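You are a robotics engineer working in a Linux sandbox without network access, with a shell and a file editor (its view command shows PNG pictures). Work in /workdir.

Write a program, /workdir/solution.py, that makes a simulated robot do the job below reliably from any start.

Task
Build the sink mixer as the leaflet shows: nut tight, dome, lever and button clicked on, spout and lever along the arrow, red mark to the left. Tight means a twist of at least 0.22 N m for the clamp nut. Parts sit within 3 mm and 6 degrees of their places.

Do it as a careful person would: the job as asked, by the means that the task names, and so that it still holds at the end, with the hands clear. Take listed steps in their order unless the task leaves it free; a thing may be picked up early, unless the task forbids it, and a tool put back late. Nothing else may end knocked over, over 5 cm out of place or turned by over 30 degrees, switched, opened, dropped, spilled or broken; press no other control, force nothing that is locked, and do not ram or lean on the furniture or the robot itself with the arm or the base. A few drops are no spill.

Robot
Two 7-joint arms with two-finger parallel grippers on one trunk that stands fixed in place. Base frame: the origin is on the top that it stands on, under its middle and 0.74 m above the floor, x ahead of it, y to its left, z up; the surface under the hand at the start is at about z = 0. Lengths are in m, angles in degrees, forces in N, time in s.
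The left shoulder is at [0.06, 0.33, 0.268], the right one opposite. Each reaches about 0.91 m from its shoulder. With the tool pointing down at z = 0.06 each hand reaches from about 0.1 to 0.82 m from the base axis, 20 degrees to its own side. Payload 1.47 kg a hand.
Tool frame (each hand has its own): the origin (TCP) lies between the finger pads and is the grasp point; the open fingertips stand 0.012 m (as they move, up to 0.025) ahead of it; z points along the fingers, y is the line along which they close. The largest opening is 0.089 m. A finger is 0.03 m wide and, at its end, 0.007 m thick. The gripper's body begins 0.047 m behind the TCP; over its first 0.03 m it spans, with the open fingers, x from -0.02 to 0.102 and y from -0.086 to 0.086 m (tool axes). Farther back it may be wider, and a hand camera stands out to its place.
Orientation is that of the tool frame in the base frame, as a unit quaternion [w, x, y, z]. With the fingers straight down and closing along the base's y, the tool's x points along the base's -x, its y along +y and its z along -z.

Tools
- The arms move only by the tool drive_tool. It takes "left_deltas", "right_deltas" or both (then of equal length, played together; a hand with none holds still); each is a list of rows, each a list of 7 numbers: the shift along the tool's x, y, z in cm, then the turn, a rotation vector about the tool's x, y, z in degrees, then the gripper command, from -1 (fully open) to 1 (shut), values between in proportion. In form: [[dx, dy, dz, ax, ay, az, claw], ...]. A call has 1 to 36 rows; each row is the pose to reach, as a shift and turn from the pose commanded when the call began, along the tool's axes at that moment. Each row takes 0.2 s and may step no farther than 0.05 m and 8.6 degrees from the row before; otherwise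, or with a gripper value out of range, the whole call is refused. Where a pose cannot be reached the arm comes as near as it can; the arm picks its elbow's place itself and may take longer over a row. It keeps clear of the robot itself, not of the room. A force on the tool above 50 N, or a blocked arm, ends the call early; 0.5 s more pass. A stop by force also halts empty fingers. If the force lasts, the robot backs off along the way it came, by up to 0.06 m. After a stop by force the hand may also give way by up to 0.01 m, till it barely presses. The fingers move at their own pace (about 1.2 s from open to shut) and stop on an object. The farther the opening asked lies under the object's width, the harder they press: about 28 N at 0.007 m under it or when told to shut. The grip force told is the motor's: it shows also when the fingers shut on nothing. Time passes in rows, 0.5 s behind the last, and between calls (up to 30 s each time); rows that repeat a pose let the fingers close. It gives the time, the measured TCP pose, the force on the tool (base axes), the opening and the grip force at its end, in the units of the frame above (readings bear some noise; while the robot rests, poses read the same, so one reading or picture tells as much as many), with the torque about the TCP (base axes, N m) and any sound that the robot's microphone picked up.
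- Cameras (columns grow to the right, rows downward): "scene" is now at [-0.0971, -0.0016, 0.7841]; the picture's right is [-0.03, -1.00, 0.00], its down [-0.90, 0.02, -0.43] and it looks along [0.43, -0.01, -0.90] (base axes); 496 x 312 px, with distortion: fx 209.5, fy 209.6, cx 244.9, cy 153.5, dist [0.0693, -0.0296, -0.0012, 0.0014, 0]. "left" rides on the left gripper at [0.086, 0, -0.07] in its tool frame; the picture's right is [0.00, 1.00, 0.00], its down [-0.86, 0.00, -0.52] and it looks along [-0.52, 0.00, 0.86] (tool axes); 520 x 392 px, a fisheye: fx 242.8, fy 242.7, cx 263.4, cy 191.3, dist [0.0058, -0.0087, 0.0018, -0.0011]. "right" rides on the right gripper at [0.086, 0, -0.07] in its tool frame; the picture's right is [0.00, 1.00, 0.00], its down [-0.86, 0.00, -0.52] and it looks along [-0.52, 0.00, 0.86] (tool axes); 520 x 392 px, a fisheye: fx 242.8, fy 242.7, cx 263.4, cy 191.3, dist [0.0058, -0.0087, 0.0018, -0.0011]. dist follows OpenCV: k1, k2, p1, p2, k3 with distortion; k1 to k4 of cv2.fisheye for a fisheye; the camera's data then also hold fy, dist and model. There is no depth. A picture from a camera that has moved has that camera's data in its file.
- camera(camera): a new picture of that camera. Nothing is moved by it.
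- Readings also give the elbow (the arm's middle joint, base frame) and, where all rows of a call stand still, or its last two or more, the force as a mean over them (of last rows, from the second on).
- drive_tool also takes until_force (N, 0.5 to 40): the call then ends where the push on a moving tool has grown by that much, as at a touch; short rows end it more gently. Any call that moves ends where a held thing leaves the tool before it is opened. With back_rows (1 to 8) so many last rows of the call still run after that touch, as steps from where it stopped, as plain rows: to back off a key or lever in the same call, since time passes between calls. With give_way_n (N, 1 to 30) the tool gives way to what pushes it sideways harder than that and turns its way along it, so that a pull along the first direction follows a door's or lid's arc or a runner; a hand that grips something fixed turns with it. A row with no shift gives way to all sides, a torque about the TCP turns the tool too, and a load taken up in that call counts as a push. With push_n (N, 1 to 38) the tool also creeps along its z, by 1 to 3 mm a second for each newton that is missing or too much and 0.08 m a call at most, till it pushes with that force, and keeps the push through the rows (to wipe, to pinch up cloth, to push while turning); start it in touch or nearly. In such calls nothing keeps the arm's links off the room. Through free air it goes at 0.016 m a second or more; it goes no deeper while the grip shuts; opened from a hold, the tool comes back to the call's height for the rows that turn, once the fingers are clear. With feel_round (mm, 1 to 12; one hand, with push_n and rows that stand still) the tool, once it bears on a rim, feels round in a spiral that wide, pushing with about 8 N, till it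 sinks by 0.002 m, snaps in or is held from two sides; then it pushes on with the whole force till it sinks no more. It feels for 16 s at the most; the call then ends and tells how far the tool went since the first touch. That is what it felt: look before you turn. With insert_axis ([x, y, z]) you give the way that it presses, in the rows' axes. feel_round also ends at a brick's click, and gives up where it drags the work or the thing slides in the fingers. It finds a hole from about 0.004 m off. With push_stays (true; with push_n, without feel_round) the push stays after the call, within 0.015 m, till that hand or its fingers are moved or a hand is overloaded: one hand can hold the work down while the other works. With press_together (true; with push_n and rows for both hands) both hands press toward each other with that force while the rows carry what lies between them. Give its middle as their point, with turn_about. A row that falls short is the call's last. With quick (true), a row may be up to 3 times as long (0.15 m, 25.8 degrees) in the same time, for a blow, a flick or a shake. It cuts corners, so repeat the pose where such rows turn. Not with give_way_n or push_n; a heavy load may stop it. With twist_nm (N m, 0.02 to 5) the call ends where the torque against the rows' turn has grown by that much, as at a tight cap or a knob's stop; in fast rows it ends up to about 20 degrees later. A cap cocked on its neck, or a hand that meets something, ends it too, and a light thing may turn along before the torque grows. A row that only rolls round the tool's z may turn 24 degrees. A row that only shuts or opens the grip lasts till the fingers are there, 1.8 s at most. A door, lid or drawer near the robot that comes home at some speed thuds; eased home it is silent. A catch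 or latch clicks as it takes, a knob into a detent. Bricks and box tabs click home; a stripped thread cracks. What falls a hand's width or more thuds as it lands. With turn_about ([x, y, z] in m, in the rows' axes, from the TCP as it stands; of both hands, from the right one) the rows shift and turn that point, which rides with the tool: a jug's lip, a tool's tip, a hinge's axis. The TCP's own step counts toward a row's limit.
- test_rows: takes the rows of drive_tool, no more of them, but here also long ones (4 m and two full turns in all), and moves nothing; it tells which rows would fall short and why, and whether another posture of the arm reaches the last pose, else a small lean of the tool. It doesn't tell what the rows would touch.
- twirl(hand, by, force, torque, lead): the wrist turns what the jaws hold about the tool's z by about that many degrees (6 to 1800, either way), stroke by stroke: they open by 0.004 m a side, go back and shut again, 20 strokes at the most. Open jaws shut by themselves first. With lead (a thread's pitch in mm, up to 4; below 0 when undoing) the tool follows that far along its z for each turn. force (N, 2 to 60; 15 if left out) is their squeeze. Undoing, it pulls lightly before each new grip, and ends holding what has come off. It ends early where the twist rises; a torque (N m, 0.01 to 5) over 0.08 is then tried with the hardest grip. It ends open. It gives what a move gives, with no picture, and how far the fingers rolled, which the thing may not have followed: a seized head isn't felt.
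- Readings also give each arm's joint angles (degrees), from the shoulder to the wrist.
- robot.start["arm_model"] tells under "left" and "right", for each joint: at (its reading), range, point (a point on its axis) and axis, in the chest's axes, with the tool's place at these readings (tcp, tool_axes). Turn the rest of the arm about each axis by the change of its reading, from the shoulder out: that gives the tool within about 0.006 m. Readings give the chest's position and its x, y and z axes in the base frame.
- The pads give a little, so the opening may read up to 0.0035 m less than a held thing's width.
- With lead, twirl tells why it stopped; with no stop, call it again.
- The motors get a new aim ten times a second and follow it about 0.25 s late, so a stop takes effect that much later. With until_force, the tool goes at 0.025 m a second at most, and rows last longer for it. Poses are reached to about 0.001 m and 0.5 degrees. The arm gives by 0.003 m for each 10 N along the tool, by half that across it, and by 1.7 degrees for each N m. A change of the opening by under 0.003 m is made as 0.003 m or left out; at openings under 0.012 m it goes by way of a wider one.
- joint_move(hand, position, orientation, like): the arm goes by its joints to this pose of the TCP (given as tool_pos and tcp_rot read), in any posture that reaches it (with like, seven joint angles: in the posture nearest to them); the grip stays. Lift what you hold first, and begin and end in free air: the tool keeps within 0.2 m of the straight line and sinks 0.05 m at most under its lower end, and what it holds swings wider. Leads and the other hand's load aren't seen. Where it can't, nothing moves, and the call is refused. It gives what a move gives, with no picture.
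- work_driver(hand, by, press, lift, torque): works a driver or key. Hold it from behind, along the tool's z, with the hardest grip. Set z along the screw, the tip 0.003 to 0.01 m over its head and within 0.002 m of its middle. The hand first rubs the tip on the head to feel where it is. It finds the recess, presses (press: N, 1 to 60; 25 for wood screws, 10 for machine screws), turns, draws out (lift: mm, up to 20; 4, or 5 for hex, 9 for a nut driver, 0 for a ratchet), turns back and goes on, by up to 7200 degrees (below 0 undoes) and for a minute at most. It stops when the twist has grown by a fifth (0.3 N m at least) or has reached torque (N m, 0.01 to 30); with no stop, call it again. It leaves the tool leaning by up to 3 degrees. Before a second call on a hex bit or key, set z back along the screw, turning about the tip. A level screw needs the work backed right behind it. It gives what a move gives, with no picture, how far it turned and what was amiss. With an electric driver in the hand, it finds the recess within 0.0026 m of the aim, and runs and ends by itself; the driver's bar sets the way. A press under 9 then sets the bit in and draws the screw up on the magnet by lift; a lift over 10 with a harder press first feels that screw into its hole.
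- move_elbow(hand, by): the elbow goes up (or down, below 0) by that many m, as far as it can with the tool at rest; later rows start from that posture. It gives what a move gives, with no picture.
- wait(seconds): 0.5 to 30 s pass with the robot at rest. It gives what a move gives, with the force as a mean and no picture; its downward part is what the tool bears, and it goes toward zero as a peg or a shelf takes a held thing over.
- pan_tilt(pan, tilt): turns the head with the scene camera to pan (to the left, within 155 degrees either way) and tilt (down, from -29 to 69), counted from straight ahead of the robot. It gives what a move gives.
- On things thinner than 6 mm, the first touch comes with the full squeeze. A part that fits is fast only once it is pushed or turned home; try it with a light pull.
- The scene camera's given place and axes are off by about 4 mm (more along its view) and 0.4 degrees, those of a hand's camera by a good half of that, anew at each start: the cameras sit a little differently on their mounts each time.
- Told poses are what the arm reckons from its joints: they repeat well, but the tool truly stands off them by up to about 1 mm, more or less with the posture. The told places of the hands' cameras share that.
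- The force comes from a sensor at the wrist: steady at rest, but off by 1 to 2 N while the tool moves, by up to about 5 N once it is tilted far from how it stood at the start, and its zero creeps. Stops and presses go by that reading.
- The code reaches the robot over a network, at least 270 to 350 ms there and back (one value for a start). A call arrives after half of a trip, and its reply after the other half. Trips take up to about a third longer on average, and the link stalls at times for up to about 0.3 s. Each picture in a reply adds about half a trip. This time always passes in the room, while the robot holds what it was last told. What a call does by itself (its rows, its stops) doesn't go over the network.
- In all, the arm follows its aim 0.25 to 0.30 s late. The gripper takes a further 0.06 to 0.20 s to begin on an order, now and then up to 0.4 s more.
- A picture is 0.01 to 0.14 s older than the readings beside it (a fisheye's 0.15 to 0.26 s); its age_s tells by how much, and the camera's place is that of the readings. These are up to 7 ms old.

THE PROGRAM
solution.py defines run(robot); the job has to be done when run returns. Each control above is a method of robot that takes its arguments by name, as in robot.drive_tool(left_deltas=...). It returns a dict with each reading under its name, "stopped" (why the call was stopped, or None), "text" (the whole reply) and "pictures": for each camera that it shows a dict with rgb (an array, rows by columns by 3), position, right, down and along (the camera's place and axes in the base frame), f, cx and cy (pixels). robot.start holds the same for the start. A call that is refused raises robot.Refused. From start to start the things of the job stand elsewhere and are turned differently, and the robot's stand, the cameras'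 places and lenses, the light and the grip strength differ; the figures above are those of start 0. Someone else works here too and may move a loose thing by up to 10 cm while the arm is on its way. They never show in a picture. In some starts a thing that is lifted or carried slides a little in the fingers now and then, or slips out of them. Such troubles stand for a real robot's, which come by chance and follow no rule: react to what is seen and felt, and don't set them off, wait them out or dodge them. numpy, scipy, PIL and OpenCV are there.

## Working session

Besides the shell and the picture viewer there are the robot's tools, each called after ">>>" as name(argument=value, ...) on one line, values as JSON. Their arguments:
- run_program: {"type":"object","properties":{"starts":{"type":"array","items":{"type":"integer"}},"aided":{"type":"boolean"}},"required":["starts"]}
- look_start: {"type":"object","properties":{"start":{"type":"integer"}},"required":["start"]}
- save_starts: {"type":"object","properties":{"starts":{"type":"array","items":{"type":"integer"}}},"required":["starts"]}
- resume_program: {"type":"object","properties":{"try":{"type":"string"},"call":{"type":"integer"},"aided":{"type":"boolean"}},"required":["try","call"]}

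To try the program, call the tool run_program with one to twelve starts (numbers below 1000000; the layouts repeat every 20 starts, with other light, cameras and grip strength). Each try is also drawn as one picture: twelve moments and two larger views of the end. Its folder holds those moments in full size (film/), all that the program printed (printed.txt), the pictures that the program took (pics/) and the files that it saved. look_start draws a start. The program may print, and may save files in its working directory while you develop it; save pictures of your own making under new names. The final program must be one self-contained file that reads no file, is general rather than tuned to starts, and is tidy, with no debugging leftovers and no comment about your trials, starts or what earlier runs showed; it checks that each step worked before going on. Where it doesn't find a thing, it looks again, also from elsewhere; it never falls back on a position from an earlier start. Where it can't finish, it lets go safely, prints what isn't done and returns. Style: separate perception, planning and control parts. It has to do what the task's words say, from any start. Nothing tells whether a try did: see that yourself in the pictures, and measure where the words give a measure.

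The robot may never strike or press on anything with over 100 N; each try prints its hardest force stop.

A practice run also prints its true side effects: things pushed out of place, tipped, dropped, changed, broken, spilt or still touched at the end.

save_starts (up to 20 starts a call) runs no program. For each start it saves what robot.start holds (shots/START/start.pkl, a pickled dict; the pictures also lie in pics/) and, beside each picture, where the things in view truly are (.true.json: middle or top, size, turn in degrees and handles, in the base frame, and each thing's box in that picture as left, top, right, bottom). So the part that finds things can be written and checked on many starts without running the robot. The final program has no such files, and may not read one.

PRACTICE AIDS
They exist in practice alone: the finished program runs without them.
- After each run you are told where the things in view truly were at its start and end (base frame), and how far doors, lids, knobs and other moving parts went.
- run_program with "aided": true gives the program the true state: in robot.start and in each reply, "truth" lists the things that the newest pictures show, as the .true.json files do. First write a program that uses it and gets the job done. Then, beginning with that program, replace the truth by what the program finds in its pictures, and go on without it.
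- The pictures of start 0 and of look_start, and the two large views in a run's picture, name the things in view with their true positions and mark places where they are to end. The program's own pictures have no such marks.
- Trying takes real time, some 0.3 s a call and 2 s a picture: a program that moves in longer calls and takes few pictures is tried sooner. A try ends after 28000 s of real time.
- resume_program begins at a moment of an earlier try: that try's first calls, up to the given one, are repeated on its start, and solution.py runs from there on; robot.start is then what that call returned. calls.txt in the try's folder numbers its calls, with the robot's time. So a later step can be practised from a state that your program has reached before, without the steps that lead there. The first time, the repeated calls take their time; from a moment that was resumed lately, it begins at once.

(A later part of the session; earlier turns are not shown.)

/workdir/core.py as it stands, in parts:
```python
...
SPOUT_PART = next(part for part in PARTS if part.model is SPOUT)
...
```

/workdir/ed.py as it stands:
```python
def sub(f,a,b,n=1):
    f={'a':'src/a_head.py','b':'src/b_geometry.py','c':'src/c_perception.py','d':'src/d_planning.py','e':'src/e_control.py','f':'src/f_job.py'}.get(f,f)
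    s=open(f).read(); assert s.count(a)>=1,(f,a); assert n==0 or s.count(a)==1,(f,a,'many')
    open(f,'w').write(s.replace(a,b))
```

```bash
cd /workdir; cat src/d_planning.py src/e_control.py
```

```text
# ======================================================================================
# Planning
# ======================================================================================

SHOULDERS = {"left": np.array([0.06, 0.33, 0.268]), "right": np.array([0.06, -0.33, 0.268])}
UPPER_ARM, FOREARM, WRIST = np.array([[0.0525, 0, 0.293], [-0.0775, 0, 0.3425], [-0.076, 0, 0.2468]])
JOINT_RANGES = np.array([[-160, 160], [-110, 110], [-110, 110], [30, 174], [-110, 110], [0, 170], [-167, 167]])
MIRROR = {"left": -1, "right": 1}
OTHER = {"left": "right", "right": "left"}
WIDEST = 0.0887         # the opening of a gripper
LEANS = (0, 15, -15, 25, -30, -45)
TRAVEL_HEIGHT = 0.28    # an empty hand clears everything on the table
LOOK_HEIGHT = 0.08      # above a grasp
HOVER = 0.02            # above the mixer
MEETING = np.array([0.45, 0, 0.36])     # where one hand gives a part to the other
STANDOFF = 0.1


def pointing_down(yaw, lean=0):
    """Tool axes with the camera opposite the heading yaw; a positive lean lowers the camera's side."""
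    return spin("z", yaw) @ spin("y", -lean) @ np.diag([-1.0, 1.0, -1.0])


def backed(pose, distance):
    return pose @ make_pose((0, 0, -distance))


def tool_pose(hand, joints):
    s, q = MIRROR[hand], joints
    upper = spin("z", s * q[0]) @ spin("y", q[1]) @ spin("z", s * q[2])
    lower = upper @ spin("y", q[3])
    wrist = lower @ spin("z", s * q[4]) @ spin("y", q[5])
    return make_pose(SHOULDERS[hand] + upper @ UPPER_ARM + lower @ FOREARM + wrist @ WRIST,
                     wrist @ spin("z", s * q[6] - 180))


def posture(hand, pose):
    """Joint angles that reach the pose with the elbow up and the wrist least twisted, or None."""
    s = MIRROR[hand]
    q7, back = np.array(list(product(range(-166, 167, 2), (1, -1)))).T
    wrist = pose[:3, :3] @ spin("z", 180 - s * q7)
    span = pose[:3, 3] - wrist @ WRIST - SHOULDERS[hand]
    local = np.einsum("nji,nj->ni", wrist, span)
    upper, lower = norm(UPPER_ARM), norm(FOREARM)
    with np.errstate(invalid="ignore"):
        bend = np.arccos((norm(span) ** 2 - upper ** 2 - lower ** 2) / (2 * upper * lower))
        q4 = np.degrees(bend + np.arcsin(UPPER_ARM[0] / upper) - np.arcsin(FOREARM[0] / lower))
        arm = spin("y", -q4) @ UPPER_ARM + FOREARM
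        q5 = np.degrees(np.arcsin(-local[:, 1] / arm[:, 0]))
    q6 = np.degrees(np.arctan2(arm[:, 0] * np.cos(np.radians(q5)), arm[:, 2]) - np.arctan2(local[:, 0], local[:, 2]))
    shoulder = wrist @ spin("y", -q6) @ spin("z", -q5) @ spin("y", -q4)
    q2 = back * np.degrees(np.arccos(np.clip(shoulder[:, 2, 2], -1, 1)))
    q1 = np.degrees(np.arctan2(back * shoulder[:, 1, 2], back * shoulder[:, 0, 2]))
    q3 = np.degrees(np.arctan2(back * shoulder[:, 2, 1], -back * shoulder[:, 2, 0]))
    joints = np.c_[s * q1, q2, s * q3, q4, s * q5, wrap(q6), q7]
    joints = joints[np.all((joints > JOINT_RANGES[:, 0]) & (joints < JOINT_RANGES[:, 1]), 1)]
    return joints[np.argmin(abs(joints[:, 2]) + abs(joints[:, 4]))] if len(joints) else None


def strain(hand, poses):
    """A cost for following the poses in turn; infinite if one is out of reach or the wrist would jump."""
    joints = [posture(hand, pose) for pose in poses]
    if any(row is None for row in joints) or abs(np.diff(joints, axis=0))[:, 4:].max() > 60:
        return np.inf
    worst = abs(np.array(joints)).max(0)
    return 4 * ramp(worst[6], 140, 167) + 3 * ramp(worst[3], 160, 174) + ((worst[[2, 4]] / 30) ** 2).sum()


def from_shoulder(hand, position):
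    return (position - SHOULDERS[hand]) * (1, 1, 0)


def remoteness(hand, position):
    """A cost for working at this place with this hand: far from its shoulder, or near the other arm."""
    return 6 * norm(from_shoulder(hand, position)) + 30 * ramp(norm(from_shoulder(OTHER[hand], position)), 0.3, 0.2)


def stage_over(hand, pose):
    """Where an empty hand arrives from afar: above the pose, though not too near its own shoulder."""
    away = from_shoulder(hand, pose[:3, 3])
    return shifted(pose, away * max(0, 0.3 / norm(away) - 1) + (0, 0, max(0, TRAVEL_HEIGHT - pose[2, 3])))


class Obstacles:
    """Points on all the things that a hand and its load have to keep clear of."""

    def __init__(self, things):
        points = np.concatenate([thing.points for thing in things])
        self.points = points[np.unique(np.round(points / (2.5 * MM)), axis=0, return_index=True)[1]]

    def gap(self, *things):
        gaps = [0.05]
        for thing in things:
            points, own = apply(invert(thing.pose), self.points), thing.model.points
            near = points[np.all((points > own.min(0) - 0.03) & (points < own.max(0) + 0.03), 1)]
            gaps += [thing.model.distance(near).min()] if len(near) else []
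        return min(gaps)


def round_trip(hand, place):
    """Poses that turn the hand three quarters round at this place, in the way that its wrist allows."""
    first = heading(from_shoulder(hand, place)) - MIRROR[hand] * 45
    return [make_pose(place, pointing_down(first - MIRROR[hand] * turn)) for turn in range(0, 271, 45)]


def vantage(point, obstacles):
    """A hand and a place near above the point, where it has room to look from all sides, if there is one."""
    inward = unit((MEETING - point)[:2] - (0.1, 0))
    choices = [(hand, np.r_[point[:2] + shift * inward, height])
               for hand, shift, height in product(HANDS, (0, 0.04, 0.08, 0.13, 0.2), (0.13, 0.17, 0.21, 0.25, 0.29))]
    for hand, place in sorted(choices, key=lambda choice: remoteness(*choice) + 15 * norm(choice[1] - point)):
        poses = round_trip(hand, place)
        poses = [stage_over(hand, poses[0]), (stage_over(hand, poses[0]) + poses[0]) / 2, *poses]
        if obstacles.gap(*(Thing(hand_model(WIDEST), pose) for pose in poses)) > HOVER and strain(hand, poses) < 12:
            return hand, place
    return None, None


def sweep(start, end, turn):
    """Poses at the start's height that lead to above the end, turning about the vertical on the way."""
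    way = (end - start)[:3, 3] * (1, 1, 0)
    count = int(max(norm(way) / 0.025, abs(turn) / 8)) + 1
    return [shifted(turned(start, turn * share), way * share) for share in np.linspace(0, 1, count + 1)]


def route(start, end, turn, hand, load, obstacles):
    """A carrying path that rises just as far as it has to; the load's pose is given in the tool frame."""
    path, height = [], 0.025
    for pose in sweep(start, end, turn):
        while height < 0.3:
            lifted = raised(pose, height)
            if obstacles.gap(Thing(hand, lifted), Thing(load.model, lifted @ load.pose)) > 0.9 * HOVER:
                break
            height += 0.01
        if path and lifted[2, 3] > path[-1][2, 3] + MM:
            path.append(raised(path[-1], lifted[2, 3] - path[-1][2, 3]))
        path.append(lifted)
    return path + [end]


@dataclass(eq=False)
class Transfer:
    """How a hand takes a part and where it goes with it."""
    hand: str
    grip: np.ndarray        # the tool's pose in the part's frame
    width: float
    opening: float
    cost: float
    turn: float = 0.0       # of the part, on the way
    path: tuple = ()        # the tool's way in outline, from the grasp on
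    meeting: np.ndarray = None      # a fallen part's pose where the other hand takes it
    relay: "Transfer" = None        # how that hand takes it


def grips(part):
    """The ways to hold an upright part: (cost, width, the tool's pose in the part's frame)."""
    for hold in part.holds:
        for yaw, lean in product((0, 180) if hold.along else range(0, 360, 15), LEANS):
            axes = pointing_down(yaw, lean)
            off_centre = 0 if hold.along else 9 * MM * np.sign(lean)
            corner = (15 * MM - abs(off_centre)) * abs(np.sin(np.radians(lean)))
            tips = np.array([hold.along, 0, hold.tips + corner]) - axes[:, 0] * off_centre
            cost = hold.cost + abs(lean) / 5 + (0 if part.facing is None else abs(wrap(yaw - part.facing)) / 30)
            yield cost, hold.width, make_pose(tips - axes[:, 2] * fingertip(hold.width), axes)


def pinches(part, thing):
    """The ways to hold a fallen part from above, in the form that grips gives."""
    down = -thing.pose[2, :3]
    for pinch in part.pinches:
        lines = np.outer((1, -1), pinch.across) if pinch.across else spin("z", range(0, 360, 15))[:, :, 1]
        for across, lean, depth in product(lines[abs(lines @ down) < 0.2], LEANS, (7, 5, 3, 1)):
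            ahead = unit(down - across * (across @ down))
            axes = np.column_stack([np.cross(across, ahead), across, ahead]) @ spin("y", lean)
            tips = np.array([pinch.along, 0, pinch.height]) + ahead * depth * MM
            yield abs(lean) / 5 - depth / 2, pinch.width, make_pose(tips - axes[:, 2] * fingertip(pinch.width), axes)


def grasps(choices, thing, obstacles, failed=()):
    """Transfers for those choices of a grip that have room and are unlike the failed ones, the cheapest first."""
    itself, found = Obstacles([thing]), []
    for cost, width, grip in choices:
        pose = thing.pose @ grip
        closed = Thing(hand_model(width + 0.004), pose)
        if not 0.5 * MM < itself.gap(closed) < 3 * MM or closed.points[:, 2].min() < 0:
            continue
        for room, cramped in ((0.018, 0), (0.008, 3)):
            hand = hand_model(width + room)
            gap = min(obstacles.gap(Thing(hand, raised(pose, height))) for height in (0, 0.04, LOOK_HEIGHT))
            if gap > 2.5 * MM and itself.gap(Thing(hand, pose)) > 2 * MM:
                cost += cramped + 6 * ramp(gap, 0.012, 0.002)
                found += [Transfer(side, grip, width, width + room, cost + remoteness(side, pose[:3, 3]))
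                          for side in HANDS
                          if not any(side == tried and abs(offset(pose, other)).max() < 20 for tried, other in failed)]
                break
    return sorted(found, key=lambda transfer: transfer.cost)


def cheapest(transfers, thing, obstacles, onward):
    """The best of the transfers, each completed in the ways that onward yields; None if none can be followed."""
    best, least = None, np.inf
    for transfer in transfers:
        if transfer.cost >= least:
            break
        grasp = thing.pose @ transfer.grip
        stage = stage_over(transfer.hand, grasp)
        halfway = Thing(hand_model(transfer.opening), (stage + raised(grasp, LOOK_HEIGHT)) / 2)
        if obstacles.gap(halfway) > 5 * MM and strain(transfer.hand, [stage, grasp]) < np.inf:
            for whole in onward(transfer, grasp):
                whole.cost += strain(whole.hand, [stage, *whole.path]) if whole.cost < least else 0
                if whole.cost < least:
                    best, least = whole, whole.cost
    return best


def plan_transfer(part, thing, goal, obstacles, failed):
    """How to bring an upright part to the goal pose."""
    needed = float(wrap(heading(goal[:, 0]) - heading(thing.pose[:, 0])))

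    def onward(transfer, grasp):
        for turn in (0, 45, -45, 90, -90) if part.model.round else (needed, needed - np.copysign(360, needed)):
            end = make_pose(goal[:3, 3], spin("z", heading(thing.pose[:, 0]) + turn)) @ transfer.grip
            if obstacles.gap(Thing(hand_model(transfer.width + 0.01), end)) > 2 * MM:
                path = (grasp, *sweep(raised(grasp, 0.04), end, turn)[::3], raised(end, 0.1), end)
                yield replace(transfer, turn=turn, path=path, cost=transfer.cost + abs(turn) / 90)

    return cheapest(grasps(grips(part), thing, obstacles, failed), thing, obstacles, onward)


def plan_swivel(spout, thing, turn, obstacles, failed):
    """How to swing the built-in spout round by its far end."""
    def onward(transfer, grasp):
        path = [turned(thing.pose, angle) @ transfer.grip for angle in np.linspace(0, turn, 12)]
        hand = hand_model(transfer.opening)
        if obstacles.gap(*(Thing(hand, pose) for pose in path + [raised(path[-1], LOOK_HEIGHT)])) > 5 * MM:
            yield replace(transfer, path=tuple(path))

    choices = grips(replace(spout, holds=(Hold(0.024, 0.024, along=0.135),), facing=None))
    return cheapest(grasps(choices, thing, obstacles, failed), thing, obstacles, onward)


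def meetings(left, right):
    """Poses of a part in which the two hands, with these grips on it, come from their own sides."""
    across = unit(right[:3, 2] - left[:3, 2])
    up = unit(np.cross(across, left[:3, 0] + left[:3, 1] / 3))
    for roll in range(0, 360, 20):
        axes = spin("y", roll) @ np.array([np.cross(across, up), across, up])
        if (axes @ left[:3, 2])[2] < 0.05 and (axes @ right[:3, 2])[2] < 0.05:
            yield make_pose(MEETING - axes @ (left + right)[:3, 3] / 2, axes)


def plan_righting(part, thing, obstacles, failed):
    """How to pick a fallen part up and give it to the other hand, which can then hold it upright."""
    takes = [take for take in sorted(grips(part), key=lambda take: take[0]) if abs(take[2][2, 2]) > 0.99]

    def onward(transfer, grasp):
        giver = Obstacles([Thing(hand_model(transfer.width + room), transfer.grip) for room in (0, 0.01)])
        for cost, width, grip in takes:
            gap = giver.gap(*(Thing(hand_model(width + room), backed(grip, distance))
                              for room, distance in ((0, 0), (0.014, 0), (0.014, 0.02), (0.014, 0.05))))
            if gap > 2 * MM:
                both = {transfer.hand: transfer.grip, OTHER[transfer.hand]: grip}
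                options = [(sum(strain(hand, [backed(pose @ both[hand], STANDOFF), pose @ both[hand]])
                                for hand in HANDS), pose) for pose in meetings(both["left"], both["right"])]
                effort, meeting = min(options, key=lambda option: option[0], default=(np.inf, None))
                cost += transfer.cost + 3 * ramp(gap, 0.01, 0.002) + effort / 10
                yield replace(transfer, cost=cost, path=(grasp,), meeting=meeting,
                              relay=Transfer(OTHER[transfer.hand], grip, width, width + 0.014, 0))

    return cheapest(grasps(pinches(part, thing), thing, obstacles, failed)[:24], thing, obstacles, onward)


def free_spot(hand, tool, load, opening, obstacles):
    """Where to stand a held part, with room round it: the tool's pose there and its turn on the way."""
    now = tool @ load.pose
    spots = product(np.arange(0.2, 0.53, 0.04), np.arange(-0.44, 0.45, 0.04), (0, 45, -45, 90, -90, 135, -135))
    spots = [(np.array([x, y, 0]), turn) for x, y, turn in spots if norm(from_shoulder(hand, (x, y, 0))) > 0.28]
    spots.sort(key=lambda spot: remoteness(hand, spot[0]) + 6 * norm(spot[0] - now[:3, 3]) + abs(spot[1]) / 60)
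    for room in (0.028, 0.008):
        for place, turn in spots:
            stood = Thing(load.model, make_pose(place, spin("z", heading(now[:, 0]) + turn)))
            end = stood.pose @ invert(load.pose)
            if (obstacles.gap(stood) > room
                    and obstacles.gap(*(Thing(hand_model(opening), raised(end, z)) for z in (0, 0.05, 0.1))) > room / 2
                    and strain(hand, [*sweep(tool, end, turn)[::3], end]) < 8):
                return end, turn
    raise Trouble(f"there is no free place for the {load.model.name}")


# ======================================================================================
# Control
# ======================================================================================

GIVE = 0.13 * MM        # how far the arm gives sideways for each newton


class Arm:
    """One arm with its gripper, camera, wrist sensor and the microphone."""

    def __init__(self, robot, hand):
        self.robot, self.hand, self.reading = robot, hand, dict(robot.start)
        self.camera = Camera(invert(self.pose) @ camera_pose(robot.start["pictures"][hand]))
        self.aim, self.claw = self.pose, -1.0       # what the arm and its fingers were last told
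        self.load = None                            # the held thing, with its pose in the tool frame
        self.load_width = 0.0
        self.clicked = False

    def read(self, name):
        return np.array(self.reading[f"{self.hand}_{name}"], float)

    @property
    def pose(self):
        return make_pose(self.read("tool_pos"), Rotation.from_quat(np.roll(self.read("tcp_rot"), -1)).as_matrix())

    @property
    def opening(self):
        return float(self.read("width"))

    @property
    def carried(self):
        return Thing(self.load.model, self.pose @ self.load.pose)

    def call(self, control, aim=None, **arguments):
        """Calls a control that moves the arm to aim, if that is known; returns why it stopped early, if it did."""
        try:
            reply = getattr(self.robot, control)(**arguments)
        except self.robot.Refused as refusal:
            LOG("   refused", control, refusal)
            raise Refusal(f"the {self.hand} arm refused a move: {refusal}") from None
        self.reading.update(reply)
        self.aim = self.pose if aim is None or reply["stopped"] else aim
        self.clicked |= any("snap" in row or "click" in row for row in reply["text"].split("\n") if "heard" in row)
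        LOG("  ", self.hand[0], control[:5], self.reading["clock"], self.read("tool_pos") * 1000, "e", (self.pose - self.aim)[:3, 3] * 1000, "w", self.opening, "F", self.read("wrist_force"), {k: v for k, v in arguments.items() if k[-6:] != "deltas" and k not in ("hand", "position", "orientation", "like", "insert_axis")} or "", [r[:130] for r in reply["text"].split("\n") if r and "joints allow" not in r and not r.startswith(("left_", "right_", "clock", "chest", "head "))] or "")
        if self.load and (self.opening < self.load_width - 0.005 or "left the tool" in (reply["stopped"] or "")):
            lost, self.load = self.carried, None
            raise Lost(f"the {lost.model.name} slipped out of the fingers", lost.position)
        return reply["stopped"]

    def look(self):
        reply = self.robot.camera(camera=self.hand)
        reply["pictures"][self.hand]["truth"] = reply.get("truth")  # dev
        return View(reply["pictures"][self.hand], self.camera, self.read("tool_pos"), self.opening)

    def deltas(self, poses):
        rows = [[*(offset(self.aim, pose) * (0.1, 0.1, 0.1, 1, 1, 1)).tolist(), self.claw] for pose in poses]
        return {f"{self.hand}_deltas": rows}

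    def rows(self, poses, **options):
        return self.call("drive_tool", None if "push_n" in options else poses[-1], **self.deltas(poses), **options)

    def reaches(self, path):
        """Whether the robot finds that the arm could follow the path."""
        text = self.robot.test_rows(**self.deltas(path))["text"]
        LOG("   test", text[:200])
        return "fall short" not in text

    def drive(self, path, step, **options):
        """Follows the path in rows of at most this step; returns why it stopped early, if it did."""
        poses = [self.aim]
        for pose in path:
            start, change = poses[-1], offset(poses[-1], pose)
            count = int(max(norm(change[:3]) * MM / step, norm(change[3:]) / 7.5)) + 1
            poses += [start @ nudge(change * (index + 1) / count) for index in range(count)]
        for first in range(1, len(poses), 22):
            batch = poses[first:first + 22]
            if stopped := self.rows(batch + batch[-1:], **options):
                return stopped
            miss = offset(self.pose, batch[-1])
            if norm(miss[:3]) > 5 or norm(miss[3:]) > 1.5:
                self.aim = self.pose
                return "it fell short"

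    def move(self, *path, step=0.035):
        if stopped := self.drive(path, step):
            raise Trouble(f"the {self.hand} arm was stopped: {stopped}")

    def align(self, pose):
        """Comes down on to a pose; the arm would leave a small step sideways undone."""
        self.move(raised(pose, 0.005), pose, step=0.02)

    def creep(self, pose, step=0.003, force=5):
        """Moves slowly to the pose or to a touch; tells whether it got there, or very nearly."""
        self.drive([pose], step, until_force=force)
        return norm(self.pose[:3, 3] - pose[:3, 3]) < 2.5 * MM

    def rise(self, height):
        """Goes straight up; fingers that come off something may end a move early."""
        for _ in range(3):
            if self.aim[2, 3] > height - MM or not self.drive([raised(self.aim, height - self.aim[2, 3])], 0.025):
                return
        raise Trouble(f"the {self.hand} arm could not rise")

    def swing(self, pose):
        """Goes to a pose through free air, joint by joint."""
        joints = posture(self.hand, pose)
        if joints is None:
            raise Trouble(f"a pose is beyond the {self.hand} arm's reach")
        self.take_posture(joints)

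    def take_posture(self, joints, splits=3):
        """Goes to a posture, in halves where the whole way is refused."""
        pose, now = tool_pose(self.hand, joints), self.read("joint angles")
        turn = np.roll(Rotation.from_matrix(pose[:3, :3]).as_quat(), 1)
        try:
            if stopped := self.call("joint_move", pose, hand=self.hand, position=pose[:3, 3].tolist(),
                                    orientation=turn.tolist(), like=joints.tolist()):
                raise Trouble(f"the {self.hand} arm was stopped: {stopped}")
        except Refusal:
            if not splits:
                raise
            self.take_posture((now + joints) / 2, splits - 1)
            self.take_posture(joints, splits - 1)

    def ascend(self):
        """Goes up to the travelling height."""
        if self.pose[2, 3] < TRAVEL_HEIGHT - 0.01:
            self.rise(0.1)
            self.move(stage_over(self.hand, self.aim))

    def travel(self, pose):
        """Takes the empty hand to a pose by way of the travelling height."""
        self.ascend()
        self.swing(stage_over(self.hand, pose))
        if norm(self.pose[:3, 3] - pose[:3, 3]) > 0.005:
            self.move(pose)

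    def open(self, opening):
        self.load = None
        claw = float(np.clip(1 - 2 * opening / WIDEST, -1, 1))
        if claw != self.claw:
            self.claw = claw
            self.rows([self.aim])

    def grasp(self, thing, transfer):
        """Shuts the fingers on the thing, which they centre between them."""
        self.open(0)
        if abs(self.opening - transfer.width) > 0.004:
            self.open(transfer.opening)
            raise Trouble(f"the fingers did not shut on the {thing.model.name}")
        pose = invert(self.pose) @ thing.pose
        pose[1, 3] -= (pose @ transfer.grip)[1, 3]
        self.load, self.load_width = Thing(thing.model, pose), self.opening

    def release(self):
        self.open(self.load_width + 0.012)

    def downward(self):
        return (-self.pose[2, :3]).tolist()

    def feel(self):
        """Feels round with the held part, which bears on a rim, till it sinks in; tells whether it did."""
        height = self.pose[2, 3]
        self.rows([self.aim] * 4, push_n=8, feel_round=3, insert_axis=self.downward())
        return self.pose[2, 3] < height - 2 * MM

    def wriggle(self, degrees):
        """Turns the held part about its axis under a light push."""
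        about = make_pose(self.carried.position)
        turns = [about @ make_pose(axes=spin("z", angle)) @ invert(about) @ self.aim
                 for angle in np.linspace(0, degrees, abs(degrees) + 1)]
        self.rows(turns + turns[-1:] * 3, push_n=5, insert_axis=self.downward())

    def press(self, limit):
        """Pushes straight down from a touch, a little harder each time, till it clicks or the force is at the limit."""
        start, free, push = self.aim, self.read("wrist_force"), np.zeros(3)
        while not self.clicked and push[2] < limit and self.aim[2, 3] > start[2, 3] - 0.03:
            step = np.r_[push[:2] * GIVE, -np.clip((limit - push[2]) / 6, 1.1, 2.2) * MM]
            if self.rows([shifted(self.aim, step)] * 2):
                break
            push = self.read("wrist_force") - free
        self.drive([start], 0.004)

    def twirl(self, degrees, torque):
        """Turns what stands between the fingers clockwise; tells whether the twist rose to the torque."""
        stopped = self.call("twirl", hand=self.hand, by=degrees, force=20, torque=torque, lead=np.copysign(2, degrees))
        self.claw = float(1 - 2 * self.opening / WIDEST)
        return "torque" in (stopped or "")
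```

```bash
cd /workdir; cat src/f_job.py
```

```text
# ======================================================================================
# The job
# ======================================================================================

NUT_TORQUE = 0.33       # N m; the nut is tight from 0.22 on
PRESS_LIMIT = 47        # N
ATTEMPTS = 10           # for each part
SURVEY = ((0.44, 0.27, 0), (0.34, 0.30, 90), (0.33, 0.22, 180), (0.30, 0.08, -90))  # x, y and heading, for the left
SPOUT_PART = next(part for part in PARTS if part.model is SPOUT)


class Job:
    """The steps that build the mixer."""

    def __init__(self, robot):
        self.arms = {hand: Arm(robot, hand) for hand in HANDS}
        self.arm = self.arms["left"]    # the one at work
        self.scene = Scene()
        self.axis = None                # the column's place as the arm at work last saw it
        self.failed = []                # grasps that did not work: the hand and its pose
        self.done = []
        self.first_views = []           # the table as it was laid out
        self.searches = 0               # for the present part

    def use(self, hand):
        """Puts one arm to work, with the other out of its way."""
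        self.park(self.arms[OTHER[hand]])
        self.arm = self.arms[hand]
        return self.arm

    def park(self, arm):
        side = -MIRROR[arm.hand]
        pose = make_pose((0.3, side * 0.5, TRAVEL_HEIGHT + 0.04), pointing_down(side * 150))
        if norm(arm.pose[:3, 3] - pose[:3, 3]) > 0.02:
            arm.travel(pose)

    # Looking

    def survey(self, count):
        """Pictures of the whole table; the count of earlier surveys sets the places that they are taken from."""
        views, (shift, swing) = [], ((0, 0), (0.04, 35), (-0.02, -35))[count % 3]
        for hand in HANDS:
            arm, side = self.use(hand), -MIRROR[hand]
            arm.open(WIDEST)
            for x, y, yaw in SURVEY:
                place = x + shift, side * (y + shift), TRAVEL_HEIGHT
                poses = [make_pose(place, pointing_down(side * (yaw + swing + more))) for more in (0, 20)]
                arm.travel(next(pose for pose in poses if posture(hand, pose) is not None))
                views.append(arm.look())
        return views

    def look_round(self, hand, place):
        """Pictures from up to four sides, with the hand at this place."""
        arm, (first, *poses) = self.use(hand), round_trip(hand, place)[::2]
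        arm.open(WIDEST)
        arm.travel(first)
        views = [arm.look()]
        while poses and not arm.drive([poses.pop(0)], 0.035):
            views.append(arm.look())
        return views

    def study(self):
        """Finds the body, measures both cameras against it, and finds what else is on the table."""
        scene, views = self.scene, []
        for count in range(3):
            views += self.survey(count)
            if body := find_body(views):
                break
        else:
            raise Trouble("the mixer's body was not found")
        for hand in HANDS[::-1]:
            for height in (0.21, 0.19, 0.24):
                views += self.look_round(hand, body.position + (0, 0, height))
                if measured := calibrate([view for view in views if view.camera is self.arm.camera], body):
                    break
            else:
                raise Trouble(f"the {hand} camera could not measure the mixer's body")
            scene.bodies[hand] = measured
            LOG("body", hand, scene.bodies[hand].position * 1000, heading(scene.bodies[hand].pose[:, 0]), self.arm.camera.error)
        leaflet = find_leaflet(views, body)
        scene.fixtures += [Thing(PLATE_TABS, scene.bodies["left"].pose)] + ([leaflet] if leaflet else [])
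        SAVE("study", views=views, bodies=list(scene.bodies.values()), leaflet=leaflet)
        scene.take_stock(views)
        self.first_views = views[:2 * len(SURVEY)]

    def search(self, part):
        """Looks all over the table for a part, then from close by; failing that, it may be on the mixer."""
        scene, worker, views = self.scene, self.arm.hand, self.survey(self.searches)
        if self.searches % 3 == 0:
            for view, earlier in zip(views, self.first_views):
                view.stress_changes(earlier)
        self.searches += 1
        scene.track(views)
        suspects = scene.suspects(part, views)
        SAVE("search " + part.model.name, views=views, thing=(suspects or [None])[0], others=scene.others(part))
        for suspect in suspects:
            hand, place = vantage(suspect.middle, Obstacles([suspect, *scene.others(part)]))
            if hand and scene.confirm(part, suspect, self.look_round(hand, place), hand):
                break
        place = scene.loose[part].position if part in scene.loose else scene.last_seen.get(part, np.zeros(3))
        self.axis = scene.bodies[worker].position[:2]
        if norm(place[:2] - self.axis) < (0.012 if part in scene.loose else 0.06):
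            scene.mount(part, part.seat)
            self.use(worker).travel(round_trip(worker, np.r_[self.axis, TRAVEL_HEIGHT])[3])
        elif part not in scene.loose:
            raise Trouble(f"the {part.model.name} was not found")

    # Picking up and putting down

    def plan(self, part):
        """How to take a loose part; the spout is swung aside if it is in the way."""
        scene, thing = self.scene, self.scene.loose[part]

        def attempt():
            obstacles = Obstacles(scene.others(part))
            if tilt(thing.pose) > 45:
                return plan_righting(part, thing, obstacles, self.failed)
            goal = raised(scene.bodies["left"].pose, max(part.seat, 0.13) if part.slides else part.seat)
            return plan_transfer(part, thing, goal, obstacles, self.failed)

        transfer = attempt()
        if SPOUT_PART in self.done and (not transfer or transfer.cost > 14):
            aside = -np.copysign(50, apply(invert(scene.bodies["left"].pose), thing.position)[1])
            pose = scene.built[SPOUT_PART]
            scene.mount(SPOUT_PART, SPOUT_PART.home, aside)
            freer, scene.built[SPOUT_PART] = attempt(), pose
            if freer and (not transfer or freer.cost < transfer.cost - 4):
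                self.swivel(aside)
                transfer = freer
        if not transfer:
            self.failed.clear()
            raise Trouble(f"there is no room to grasp the {part.model.name}")
        LOG("plan", part.model.name, transfer.hand, "yaw", round(heading(-(thing.pose @ transfer.grip)[:, 0])), "lean", round(np.degrees(np.arcsin(-(thing.pose @ transfer.grip)[2, 0]))), "turn", round(transfer.turn), "cost", round(transfer.cost, 1))
        return transfer

    def approach(self, part, transfer):
        """Brings the open fingers to just above the part; tells whether it is still where it was."""
        arm, scene = self.use(transfer.hand), self.scene
        arm.open(transfer.opening)
        arm.travel(raised(scene.loose[part].pose @ transfer.grip, LOOK_HEIGHT))
        if not scene.follow(part, arm.look(), arm.hand):
            return False
        if not arm.reaches(transfer.path):
            raise Trouble(f"the {arm.hand} arm cannot take the {part.model.name} that way")
        thing = scene.loose[part]
        grasp = thing.pose @ transfer.grip
        tips = Thing(hand_model(transfer.opening), grasp).points[:, 2].min()
        arm.move(raised(grasp, thing.points[:, 2].max() - tips + 0.012))
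        return scene.follow(part, arm.look(), arm.hand)

    def pick(self, part):
        """Grasps a loose part; returns the plan for it."""
        for _ in range(5):
            transfer = self.plan(part)
            self.failed.append((transfer.hand, self.scene.loose[part].pose @ transfer.grip))
            if self.approach(part, transfer):
                break
            self.failed.pop()
        else:
            raise Trouble(f"the {part.model.name} did not stay in its place")
        thing = self.scene.loose[part]
        if not self.arm.creep(thing.pose @ transfer.grip, step=0.005):
            raise Trouble(f"the fingers met something on their way to the {part.model.name}")
        self.arm.grasp(thing, transfer)
        self.failed.pop()
        del self.scene.loose[part]
        return transfer

    def carry(self, part, end, turn):
        """Carries the held part till the tool is at the end pose, turning by about so much on the way."""
        arm = self.arm
        turn += float(wrap(heading(end[:, 1]) - heading(arm.aim[:, 1]) - turn))
        obstacles = Obstacles(self.scene.others(part))
        arm.move(*route(arm.aim, end, turn, hand_model(arm.load_width), arm.load, obstacles), step=0.025)

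    def let_go(self, part, end):
        """Lowers the held part from just above the tool's end pose till it touches, and leaves it there."""
        arm = self.arm
        arm.creep(raised(end, -0.012), step=0.002, force=3)
        self.scene.loose[part] = Thing(part.model, end @ arm.load.pose)
        arm.release()
        arm.rise(arm.aim[2, 3] + LOOK_HEIGHT)

    def set_down(self, part):
        """Stands the held part on a free place on the table."""
        arm, obstacles = self.arm, Obstacles(self.scene.others(part))
        end, turn = free_spot(arm.hand, arm.aim, arm.load, arm.load_width + 0.012, obstacles)
        self.carry(part, raised(end, 0.02), turn)
        self.let_go(part, end)

    def hand_over(self, part, transfer):
        """Gives a fallen part to the other hand; if that fails, it is put back."""
        giver, taker, relay, grasp = self.arm, self.arms[transfer.relay.hand], transfer.relay, self.arm.aim
        giver.ascend()
        giver.swing(transfer.meeting @ transfer.grip)
        try:
            self.see_load(part, [])
            taker.open(relay.opening)
            taker.swing(backed(giver.carried.pose @ relay.grip, STANDOFF))
            taker.move(backed(giver.carried.pose @ relay.grip, 0.04))
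            SAVE("meet " + part.model.name, view=taker.look(), thing=giver.carried)
            if not taker.creep(giver.carried.pose @ relay.grip):
                raise Trouble(f"the hands met when passing the {part.model.name}")
            taker.grasp(giver.carried, relay)
        except Trouble:
            taker.drive([backed(taker.aim, STANDOFF)], 0.02)
            self.park(taker)
            if giver.load:
                giver.travel(raised(grasp, 0.02))
                self.let_go(part, grasp)
            self.failed.append((giver.hand, grasp))
            raise
        self.arm = taker
        giver.release()
        giver.move(backed(giver.aim, STANDOFF))
        self.park(giver)
        side = -MIRROR[taker.hand]
        taker.swing(make_pose((0.4, side * 0.2, TRAVEL_HEIGHT), pointing_down(side * 150)))

    # Work on the mixer

    def see_load(self, part, others):
        """Measures how the part sits in the fingers; returns the view."""
        view = self.arm.look()
        expected = Thing(part.model, view.tool @ self.arm.load.pose)
        held = measure_held(view, expected, others)
        SAVE("held " + part.model.name, view=view, expected=expected, thing=held, others=others)
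        if not held:
            raise Trouble(f"the {part.model.name} does not show in the hand")
        self.arm.load = Thing(part.model, invert(view.tool) @ held.pose)
        return view

    def see_axis(self, view, others):
        body, *parts = self.scene.mixer(self.arm.hand)
        body = measure_body(view, body, [*parts, *others])
        self.axis = apply(body.pose, np.array([0, 0, self.scene.top()]))[:2]

    def tool_for(self, part, height):
        """The tool's pose that holds the part upright on the mixer's axis, turned as it has to go in."""
        arm = self.arm
        yaw = heading((arm.carried.pose if part.model.round else self.scene.bodies[arm.hand].pose)[:, 0])
        return make_pose(np.r_[self.axis, height], spin("z", yaw)) @ invert(arm.load.pose)

    def fetch(self, part):
        """Brings a part over the mixer, upright."""
        while (transfer := self.pick(part)).relay:
            self.hand_over(part, transfer)
            self.set_down(part)
        place = self.scene.bodies[transfer.hand].position + (0, 0, self.scene.top() + HOVER)
        upright = spin("z", heading(self.arm.carried.pose[:, 0]) + transfer.turn)
        self.carry(part, make_pose(place, upright) @ invert(self.arm.load.pose), transfer.turn)

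    def aim(self, part):
        """Measures the held part and the column in one picture, and brings the two into line."""
        for gap in (0.012, 0.004):
            self.see_axis(self.see_load(part, self.scene.mixer(self.arm.hand)), [self.arm.carried])
            LOG("axis", (self.axis - self.scene.bodies[self.arm.hand].position[:2]) * 1000, "held off", (self.arm.carried.position[:2] - self.axis) * 1000)
            self.arm.align(self.tool_for(part, self.scene.top() + gap))

    def insert(self, part):
        """Lowers the held part on to its seat, or as far as the hand can follow it, and lets go."""
        def stuck():
            LOG("inserted", part.model.name, "short", round((arm.carried.position[2] - depth) * 1000, 1), "M", arm.read("moment"))
            return arm.carried.position[2] > depth + 0.0025

        arm, obstacles = self.arm, Obstacles(self.scene.mixer(self.arm.hand))
        for attempt in range(4):
            self.aim(part)
            arm.clicked = False
            depth, hand = part.seat, hand_model(arm.load_width + 0.012)
            while part.slides and depth < 0.135 and obstacles.gap(Thing(hand, self.tool_for(part, depth))) < 0.004:
                depth += 0.002
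            arm.creep(self.tool_for(part, depth - 0.001), step=0.002, force=8)
            for _ in range(2 if attempt or not part.slides else 0):
                if stuck() and not arm.feel():
                    break
            for degrees in (6, -12) if attempt and not part.model.round else ():
                if stuck():
                    arm.wriggle(degrees)
            if not stuck():
                PROBE(self, arm, part)  # dev
                self.scene.mount(part, part.seat)
                arm.release()
                return
            SAVE("stuck " + part.model.name, view=arm.look(), thing=arm.carried, others=self.scene.mixer(arm.hand))
            arm.move(raised(arm.aim, self.scene.top() + HOVER - arm.carried.position[2]), step=0.005)
        raise Trouble(f"the {part.model.name} did not go on")

    def over_axis(self, height, turn=0):
        """The pose of the upright hand on the mixer's axis, turned by so much from how it is now."""
        return make_pose(np.r_[self.axis, height], pointing_down(heading(-self.arm.aim[:, 0]) + turn))

    def inspect(self, part):
        """Measures a part on the mixer from two sides; returns its pose in the body's frame."""
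        arm, scene, views = self.arm, self.scene, []
        arm.rise(scene.top() + 0.04)
        arm.open(WIDEST)
        poses = [self.over_axis(scene.top() + 0.04, turn) for turn in (0, 50, -50)]
        for pose in poses[0], min(poses[1:], key=lambda pose: strain(arm.hand, [poses[0], pose])):
            arm.move(pose)
            views.append(arm.look())
        mixer = scene.mixer(arm.hand, part)
        expected = Thing(part.model, mixer[0].pose @ scene.built[part])
        thing = measure_seated(views, expected, mixer, max(0.01, scene.top(part) - part.home))
        SAVE("check " + part.model.name, views=views, expected=expected, thing=thing, others=mixer)
        if not thing:
            del scene.built[part]
            raise Lost(f"the {part.model.name} does not show on the mixer", expected.position)
        return invert(mixer[0].pose) @ thing.pose

    def take_back(self, part, pose, why):
        """Counts a part on the mixer as loose again, so that it is built in anew."""
        del self.scene.built[part]
        self.scene.loose[part] = Thing(part.model, self.scene.bodies[self.arm.hand].pose @ pose)
        raise Trouble(f"the {part.model.name} {why}")

    def screw(self, height, degrees, torque):
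        """Turns the nut, which stands at this height, by up to so much; tells whether its twist rose to the torque."""
        pose = self.over_axis(height + 0.003 + fingertip(0.062))
        self.arm.open(0.062)
        self.arm.align(raised(pose, 0.025))
        calls = abs(degrees) // 360
        return self.arm.creep(pose, step=0.005) and any(self.arm.twirl(degrees / calls, torque) for _ in range(calls))

    def press(self, part):
        """Presses a part down with the fingertips, unless it has clicked already."""
        pose = self.over_axis(part.seat + part.model.points[:, 2].max() + fingertip(part.press))
        for _ in range(2):
            if not self.arm.clicked:
                self.arm.open(part.press)
                self.arm.align(raised(pose, 0.008))
                self.arm.creep(raised(pose, -0.006), step=0.002)
                self.arm.press(PRESS_LIMIT)
        return self.arm.clicked

    def fasten(self, part):
        """Sees that the part sits right, and screws it tight or clicks it on."""
        pose = self.inspect(part)
        if pose[2, 3] > part.seat + (0.015 if part.model is BASE_RING else 0.0035) or tilt(pose) > 7:
            self.take_back(part, pose, "does not sit right")
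        if part.model is BUTTON and abs(heading(pose[:, 0])) > 3.5:
            self.take_back(part, pose, "is turned")
        if part.model is NUT and not self.screw(pose[2, 3], 2160, NUT_TORQUE):
            self.take_back(part, self.inspect(part), "did not come tight")
        if part.press is not None and not self.press(part):
            self.take_back(part, self.inspect(part), "did not click")
        self.scene.mount(part, part.home)
        if part.home != part.seat:
            pose = self.inspect(part)
        if part.model is NUT and pose[2, 3] > part.home + 0.003:
            self.screw(pose[2, 3], -720, 3 * NUT_TORQUE)
            self.arm.open(0.062)
            self.take_back(part, self.inspect(part), "jammed before it was home")

    def swivel(self, yaw):
        """Swings the spout to this heading from the arrow."""
        scene = self.scene
        turn = yaw - heading(scene.built[SPOUT_PART][:, 0])
        spout = Thing(SPOUT, scene.bodies["left"].pose @ scene.built[SPOUT_PART])
        transfer = plan_swivel(SPOUT_PART, spout, turn, Obstacles(scene.others(SPOUT_PART)), ())
        if not transfer:
            raise Trouble("there is no room to swing the spout")
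        arm = self.use(transfer.hand)
        arm.open(transfer.opening)
        arm.travel(raised(transfer.path[0], 0.05))
        if not arm.creep(transfer.path[0], step=0.005):
            raise Trouble("the fingers met something on their way to the spout")
        arm.open(0.028)
        arm.move(*transfer.path)
        scene.mount(SPOUT_PART, SPOUT_PART.home, yaw)
        arm.open(transfer.opening)
        arm.rise(scene.top() + 0.04)

    def straighten(self):
        """Sees that the spout lies along the arrow, and swings it there if it doesn't."""
        scene = self.scene
        for _ in range(4):
            views = self.look_round(self.arm.hand, scene.bodies["left"].position + (0, 0, scene.top() + 0.06))
            body, *parts = scene.mixer(self.arm.hand, SPOUT_PART)
            spout = measure_swing(views, Thing(SPOUT, body.pose @ scene.built[SPOUT_PART]), [body, *parts])
            SAVE("swing spout", views=views, thing=spout, others=[body, *parts])
            scene.built[SPOUT_PART] = invert(body.pose) @ spout.pose
            LOG("spout heading", heading(scene.built[SPOUT_PART][:, 0]))
            if abs(heading(scene.built[SPOUT_PART][:, 0])) < 2.5:
                return
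            self.swivel(0)
        raise Trouble("the spout does not lie along the arrow")

    def build_in(self, part):
        """One step of the leaflet, taken up anew whenever something goes wrong."""
        scene, self.failed, self.searches = self.scene, [], 0
        for arm in self.arms.values():
            arm.clicked = False
        for _ in range(ATTEMPTS):
            try:
                if self.arm.load:
                    self.set_down(part)
                if part not in scene.loose and part not in scene.built:
                    self.search(part)
                if part in scene.loose:
                    self.fetch(part)
                    self.insert(part)
                self.fasten(part)
                self.done.append(part)
                return
            except Trouble as trouble:
                print(f"Trying again, as {trouble}.")
                LOG("TROUBLE", trouble)
                if isinstance(trouble, Lost):
                    scene.last_seen[part] = trouble.place
        if self.arm.load:
            self.set_down(part)
        raise Trouble(f"the {part.model.name} could not be built in")

    def build(self):
        self.study()
        for part in PARTS:
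            self.build_in(part)
        self.straighten()

    def withdraw(self):
        """Takes both hands clear of the work."""
        for arm in self.arms.values():
            with suppress(Trouble):
                if arm.load:
                    arm.creep(raised(arm.aim, -arm.aim[2, 3]), force=3)
                    arm.release()
                self.park(arm)


def run(robot):
    job = Job(robot)
    try:
        job.build()
        print("The mixer is built.")
    except Trouble as trouble:
        left = [part.model.name for part in PARTS if part not in job.done] or ["spout along the arrow"]
        print(f"Stopped, as {trouble}. Not done: {', '.join(left)}.")
    job.withdraw()
```

```bash
cd /workdir; python3 - <<'E'
from ed import sub
sub('f','if SPOUT_PART in self.done and (not transfer or transfer.cost > 14):','if SPOUT_PART in scene.built and part is not SPOUT_PART and (not transfer or transfer.cost > 14):')
E
python3 build.py sol; cat lg.sh; cat t12.py; cat t13.py; cat dv.py; nproc; free -m
```

```text
#!/bin/sh
# short log
for d in "$@"; do echo "== $d"; grep -v -E "^   [lr] |^cand|^   test every|^again|^axis" $d/log.txt | python3 -c "
import sys,re
for l in sys.stdin:
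    l=l.rstrip()
    n=[float(x) for x in re.findall(r'-?\d+\.\d*',l)]
    if l.startswith('closely') and max(map(abs,n))<2.5: continue
    if l.startswith('held') and n[1]<1.15*n[0] and abs(n[2])<1 and n[0]>0.33: continue
    if l.startswith('inserted') and n[0]<2.5: continue
    if l.startswith('seated') and n[1]<1.15*n[0] and abs(n[4])<1.5 and n[0]>0.33 and abs(n[7])<2: continue
    if l.startswith('PROBE'): l='PROBE '+l[6:10]+l.split('centre')[1]
    if l.startswith(('body','button ')): continue
    if l.startswith('inserted lever') or l.startswith('spout heading') and abs(n[0])<1.5: continue
    if l.startswith('plan') and n[-1]<10 and not '$V': continue
    print(re.sub(' +',' ',l)[:170])
"; done
import sys,glob,re
for r in sorted(glob.glob(sys.argv[1])):
    print('==',r); row=''
    for l in open(r+'/log.txt'):
        l=re.sub(' +',' ',l.strip())
        if l.startswith('DROP'): print(row); row=re.sub(r'\.\d*','',l[5:])
        elif l.startswith('TROUBLE') and 'dropped' not in l: row+=' !'+l[8:].replace('the ','')[:45]
        elif l.startswith(('RECOV','FAILED','ON MIX')): row+=' '+l[:6]
        elif l.startswith('plan'): row+=' '+re.sub(r'plan .* (l|r)(eft|ight) yaw \S+ lean (\S+) .* cost (\S+)',r'\1\3/\4',l)
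        elif l.startswith('test') and 'every' not in l: row+=' <'+l[l.find('('):][:50]+'>'
    print(row)
import sys
from dv import *
ims=[];lab=[]
for pat in sys.argv[1:]:
  for f in sorted(glob.glob(pat)):
    d=load(f); t=d.get('thing') or d.get('suspect')
    if not t: continue
    v=nearest_views(d['views'],t,d['others'],1)[0] if 'views' in d else d['view']; c=t.middle; S=int(os.environ.get('S',150))
    h=int(np.abs(v.project(t.points)-v.project(c)).max()*float(os.environ.get('Z',1.3))+8); e=v.edges(t,[])[::2]
    im,g=canvas(v,c,h,S/2/h)
    if len(e): dots(im,g(v.trace(t.pose,e)[0]),(0,255,0) if d.get('thing') else (0,0,255),.6)
    ims.append(cv2.resize(im,(S,S))); lab.append(f.split('start')[1][:7]+' %d'%tilt(t.pose))
cv2.imwrite('v/show.png',mont(ims,1300//S,1,lab))
"dev helpers"
import json,glob,os,pickle
from core import *
from mont import mont
np.set_printoptions(precision=2,suppress=True,linewidth=170)
MOUNT=make_pose([0.086,0,-0.07],Rotation.from_matrix(np.array([[0,1,0],[-0.8557,0,-0.5175],[-0.5175,0,0.8557]]).T).as_matrix())
def loadpic(f):
    if f.endswith('.pkl'): return pickle.load(open(f,'rb'))
    c=json.load(open(f[:-4]+'.json')); c['rgb']=cv2.imread(f)[:,:,::-1].copy(); return c
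def canvas(v,centre=None,half=90,scale=4,g=1.0):
    im=np.clip(v.colour[...,::-1]*170*g,0,255).astype(np.uint8)
    if centre is None: o=np.zeros(2); size=(im.shape[1]*scale,im.shape[0]*scale)
    else: o=v.project(np.array(centre,float))-half; size=(2*half*scale,)*2
    A=np.array([[scale,0,-o[0]*scale],[0,scale,-o[1]*scale]],float)
    return cv2.warpAffine(im,A,tuple(int(s) for s in size),flags=cv2.INTER_CUBIC),lambda p:(p-o)*scale
def dots(im,P,col,r=1):
    for p in P:
        if np.all(np.abs(p)<1e4): cv2.circle(im,(int(p[0]*16),int(p[1]*16)),int(r*16),col,-1,cv2.LINE_AA,4)
def overlay(v,things,centre=None,half=90,scale=4,fingers=False,g=1.0,others=()):
    im,f=canvas(v,centre,half,scale,g)
    for t in things:
        e=v.edges(t,[o for o in list(things)+list(others) if o is not t])
        if len(e): dots(im,f(v.trace(t.pose,e)[0]),(0,255,0))
    if fingers:
        t=Thing(Model('f',v.fingers.model.solids,1.5*MM),v.tool); e=v.edges(t,[]); dots(im,f(v.trace(t.pose,e)[0]),(255,0,255))
    return im
def at(x,y,z=0,yaw=0): return make_pose((x,y,z),spin('z',yaw))
SURV=sorted(glob.glob('/workdir/runs/034_*'),key=lambda d:int(d.split('start')[1]))+['/workdir/runs/033_start4']
def truth_of(d):
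    T={}
    for f in glob.glob(d+'/*.pkl'):
        for t in loadpic(f)['read'].get('truth',[]): T[(t['name'],tuple(t['centre']))]=t
    return list(T.values())
NAMES={'base ring':BASE_RING,'slip ring':SLIP_RING,'swivel spout':SPOUT,'tap cartridge':CARTRIDGE,'clamp nut':NUT,'dome cover':DOME,'tap lever':LEVER,'index button':BUTTON}
def true_thing(t):
    m=NAMES.get(t['name'])
    if m is None: return None
    yaw=t['yaw']-90; d={'swivel spout':73.5,'tap lever':41.5,'tap cartridge':1.5}.get(t['name'],0)*MM
    c=np.array(t['centre'][:2])-d*spin('z',yaw)[:2,0]
    return Thing(m,at(*c,t['foot_top_z'][0],yaw))
def views_of(d,cams=None):
    cams=cams or {h:Camera(MOUNT) for h in HANDS}
    out={}
    for h in HANDS:
        out[h]=[]
        for k in range(8):
            p=loadpic(f'{d}/{h}{k}.pkl'); out[h].append(View(p,cams[h],(camera_pose(p)@invert(MOUNT))[:3,3],0.0887))
    return out
def calibrated(d):
    cams={h:Camera(MOUNT) for h in HANDS}; V=views_of(d,cams); B={}
    ov=Overview(V['left'][:4],np.array([0,-0.45]),(0.75,0.45),0.006)
    body=ov.search(BODY,np.eye(4),count=1)[0][1]
    for h in HANDS:
        b=fit_edges(V[h][3:],body,(10,10,0,0,0,5),reaches=(20,14,10,8,5))
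        B[h]=fit_edges(V[h][3:],b,(10,10,0,0,0,5),camera=cams[h],reaches=(6,5,4,3,2,1.5,1.5))
    return V,B,cams
MODELS={m.name:m for m in [BODY,PLATE_TABS,RING_REST,LEAFLET,LEAFLET_FOOT,BASE_RING,SLIP_RING,SPOUT,CARTRIDGE,NUT,DOME,LEVER,BUTTON]+[t.model for t in ROBOT_FIXTURES]}
def unplain(x):
    if isinstance(x,tuple) and x and x[0]=='thing': return Thing(MODELS[x[1]],x[2])
    if isinstance(x,tuple) and x and x[0]=='view': return View(x[1],Camera(x[2],x[3]),x[5] if len(x)>5 else (camera_pose(x[1])@invert(x[2]))[:3,3],x[4])
    if isinstance(x,list): return [unplain(i) for i in x]
    return x
def load(f):
    f=sorted(glob.glob(f))[0]
    return {k:unplain(v) for k,v in pickle.load(open(f,'rb')).items()}
2
               total        used        free      shared  buff/cache   available
Mem:            3984         354        3115          13         748        3630
Swap:              0           0           0
```

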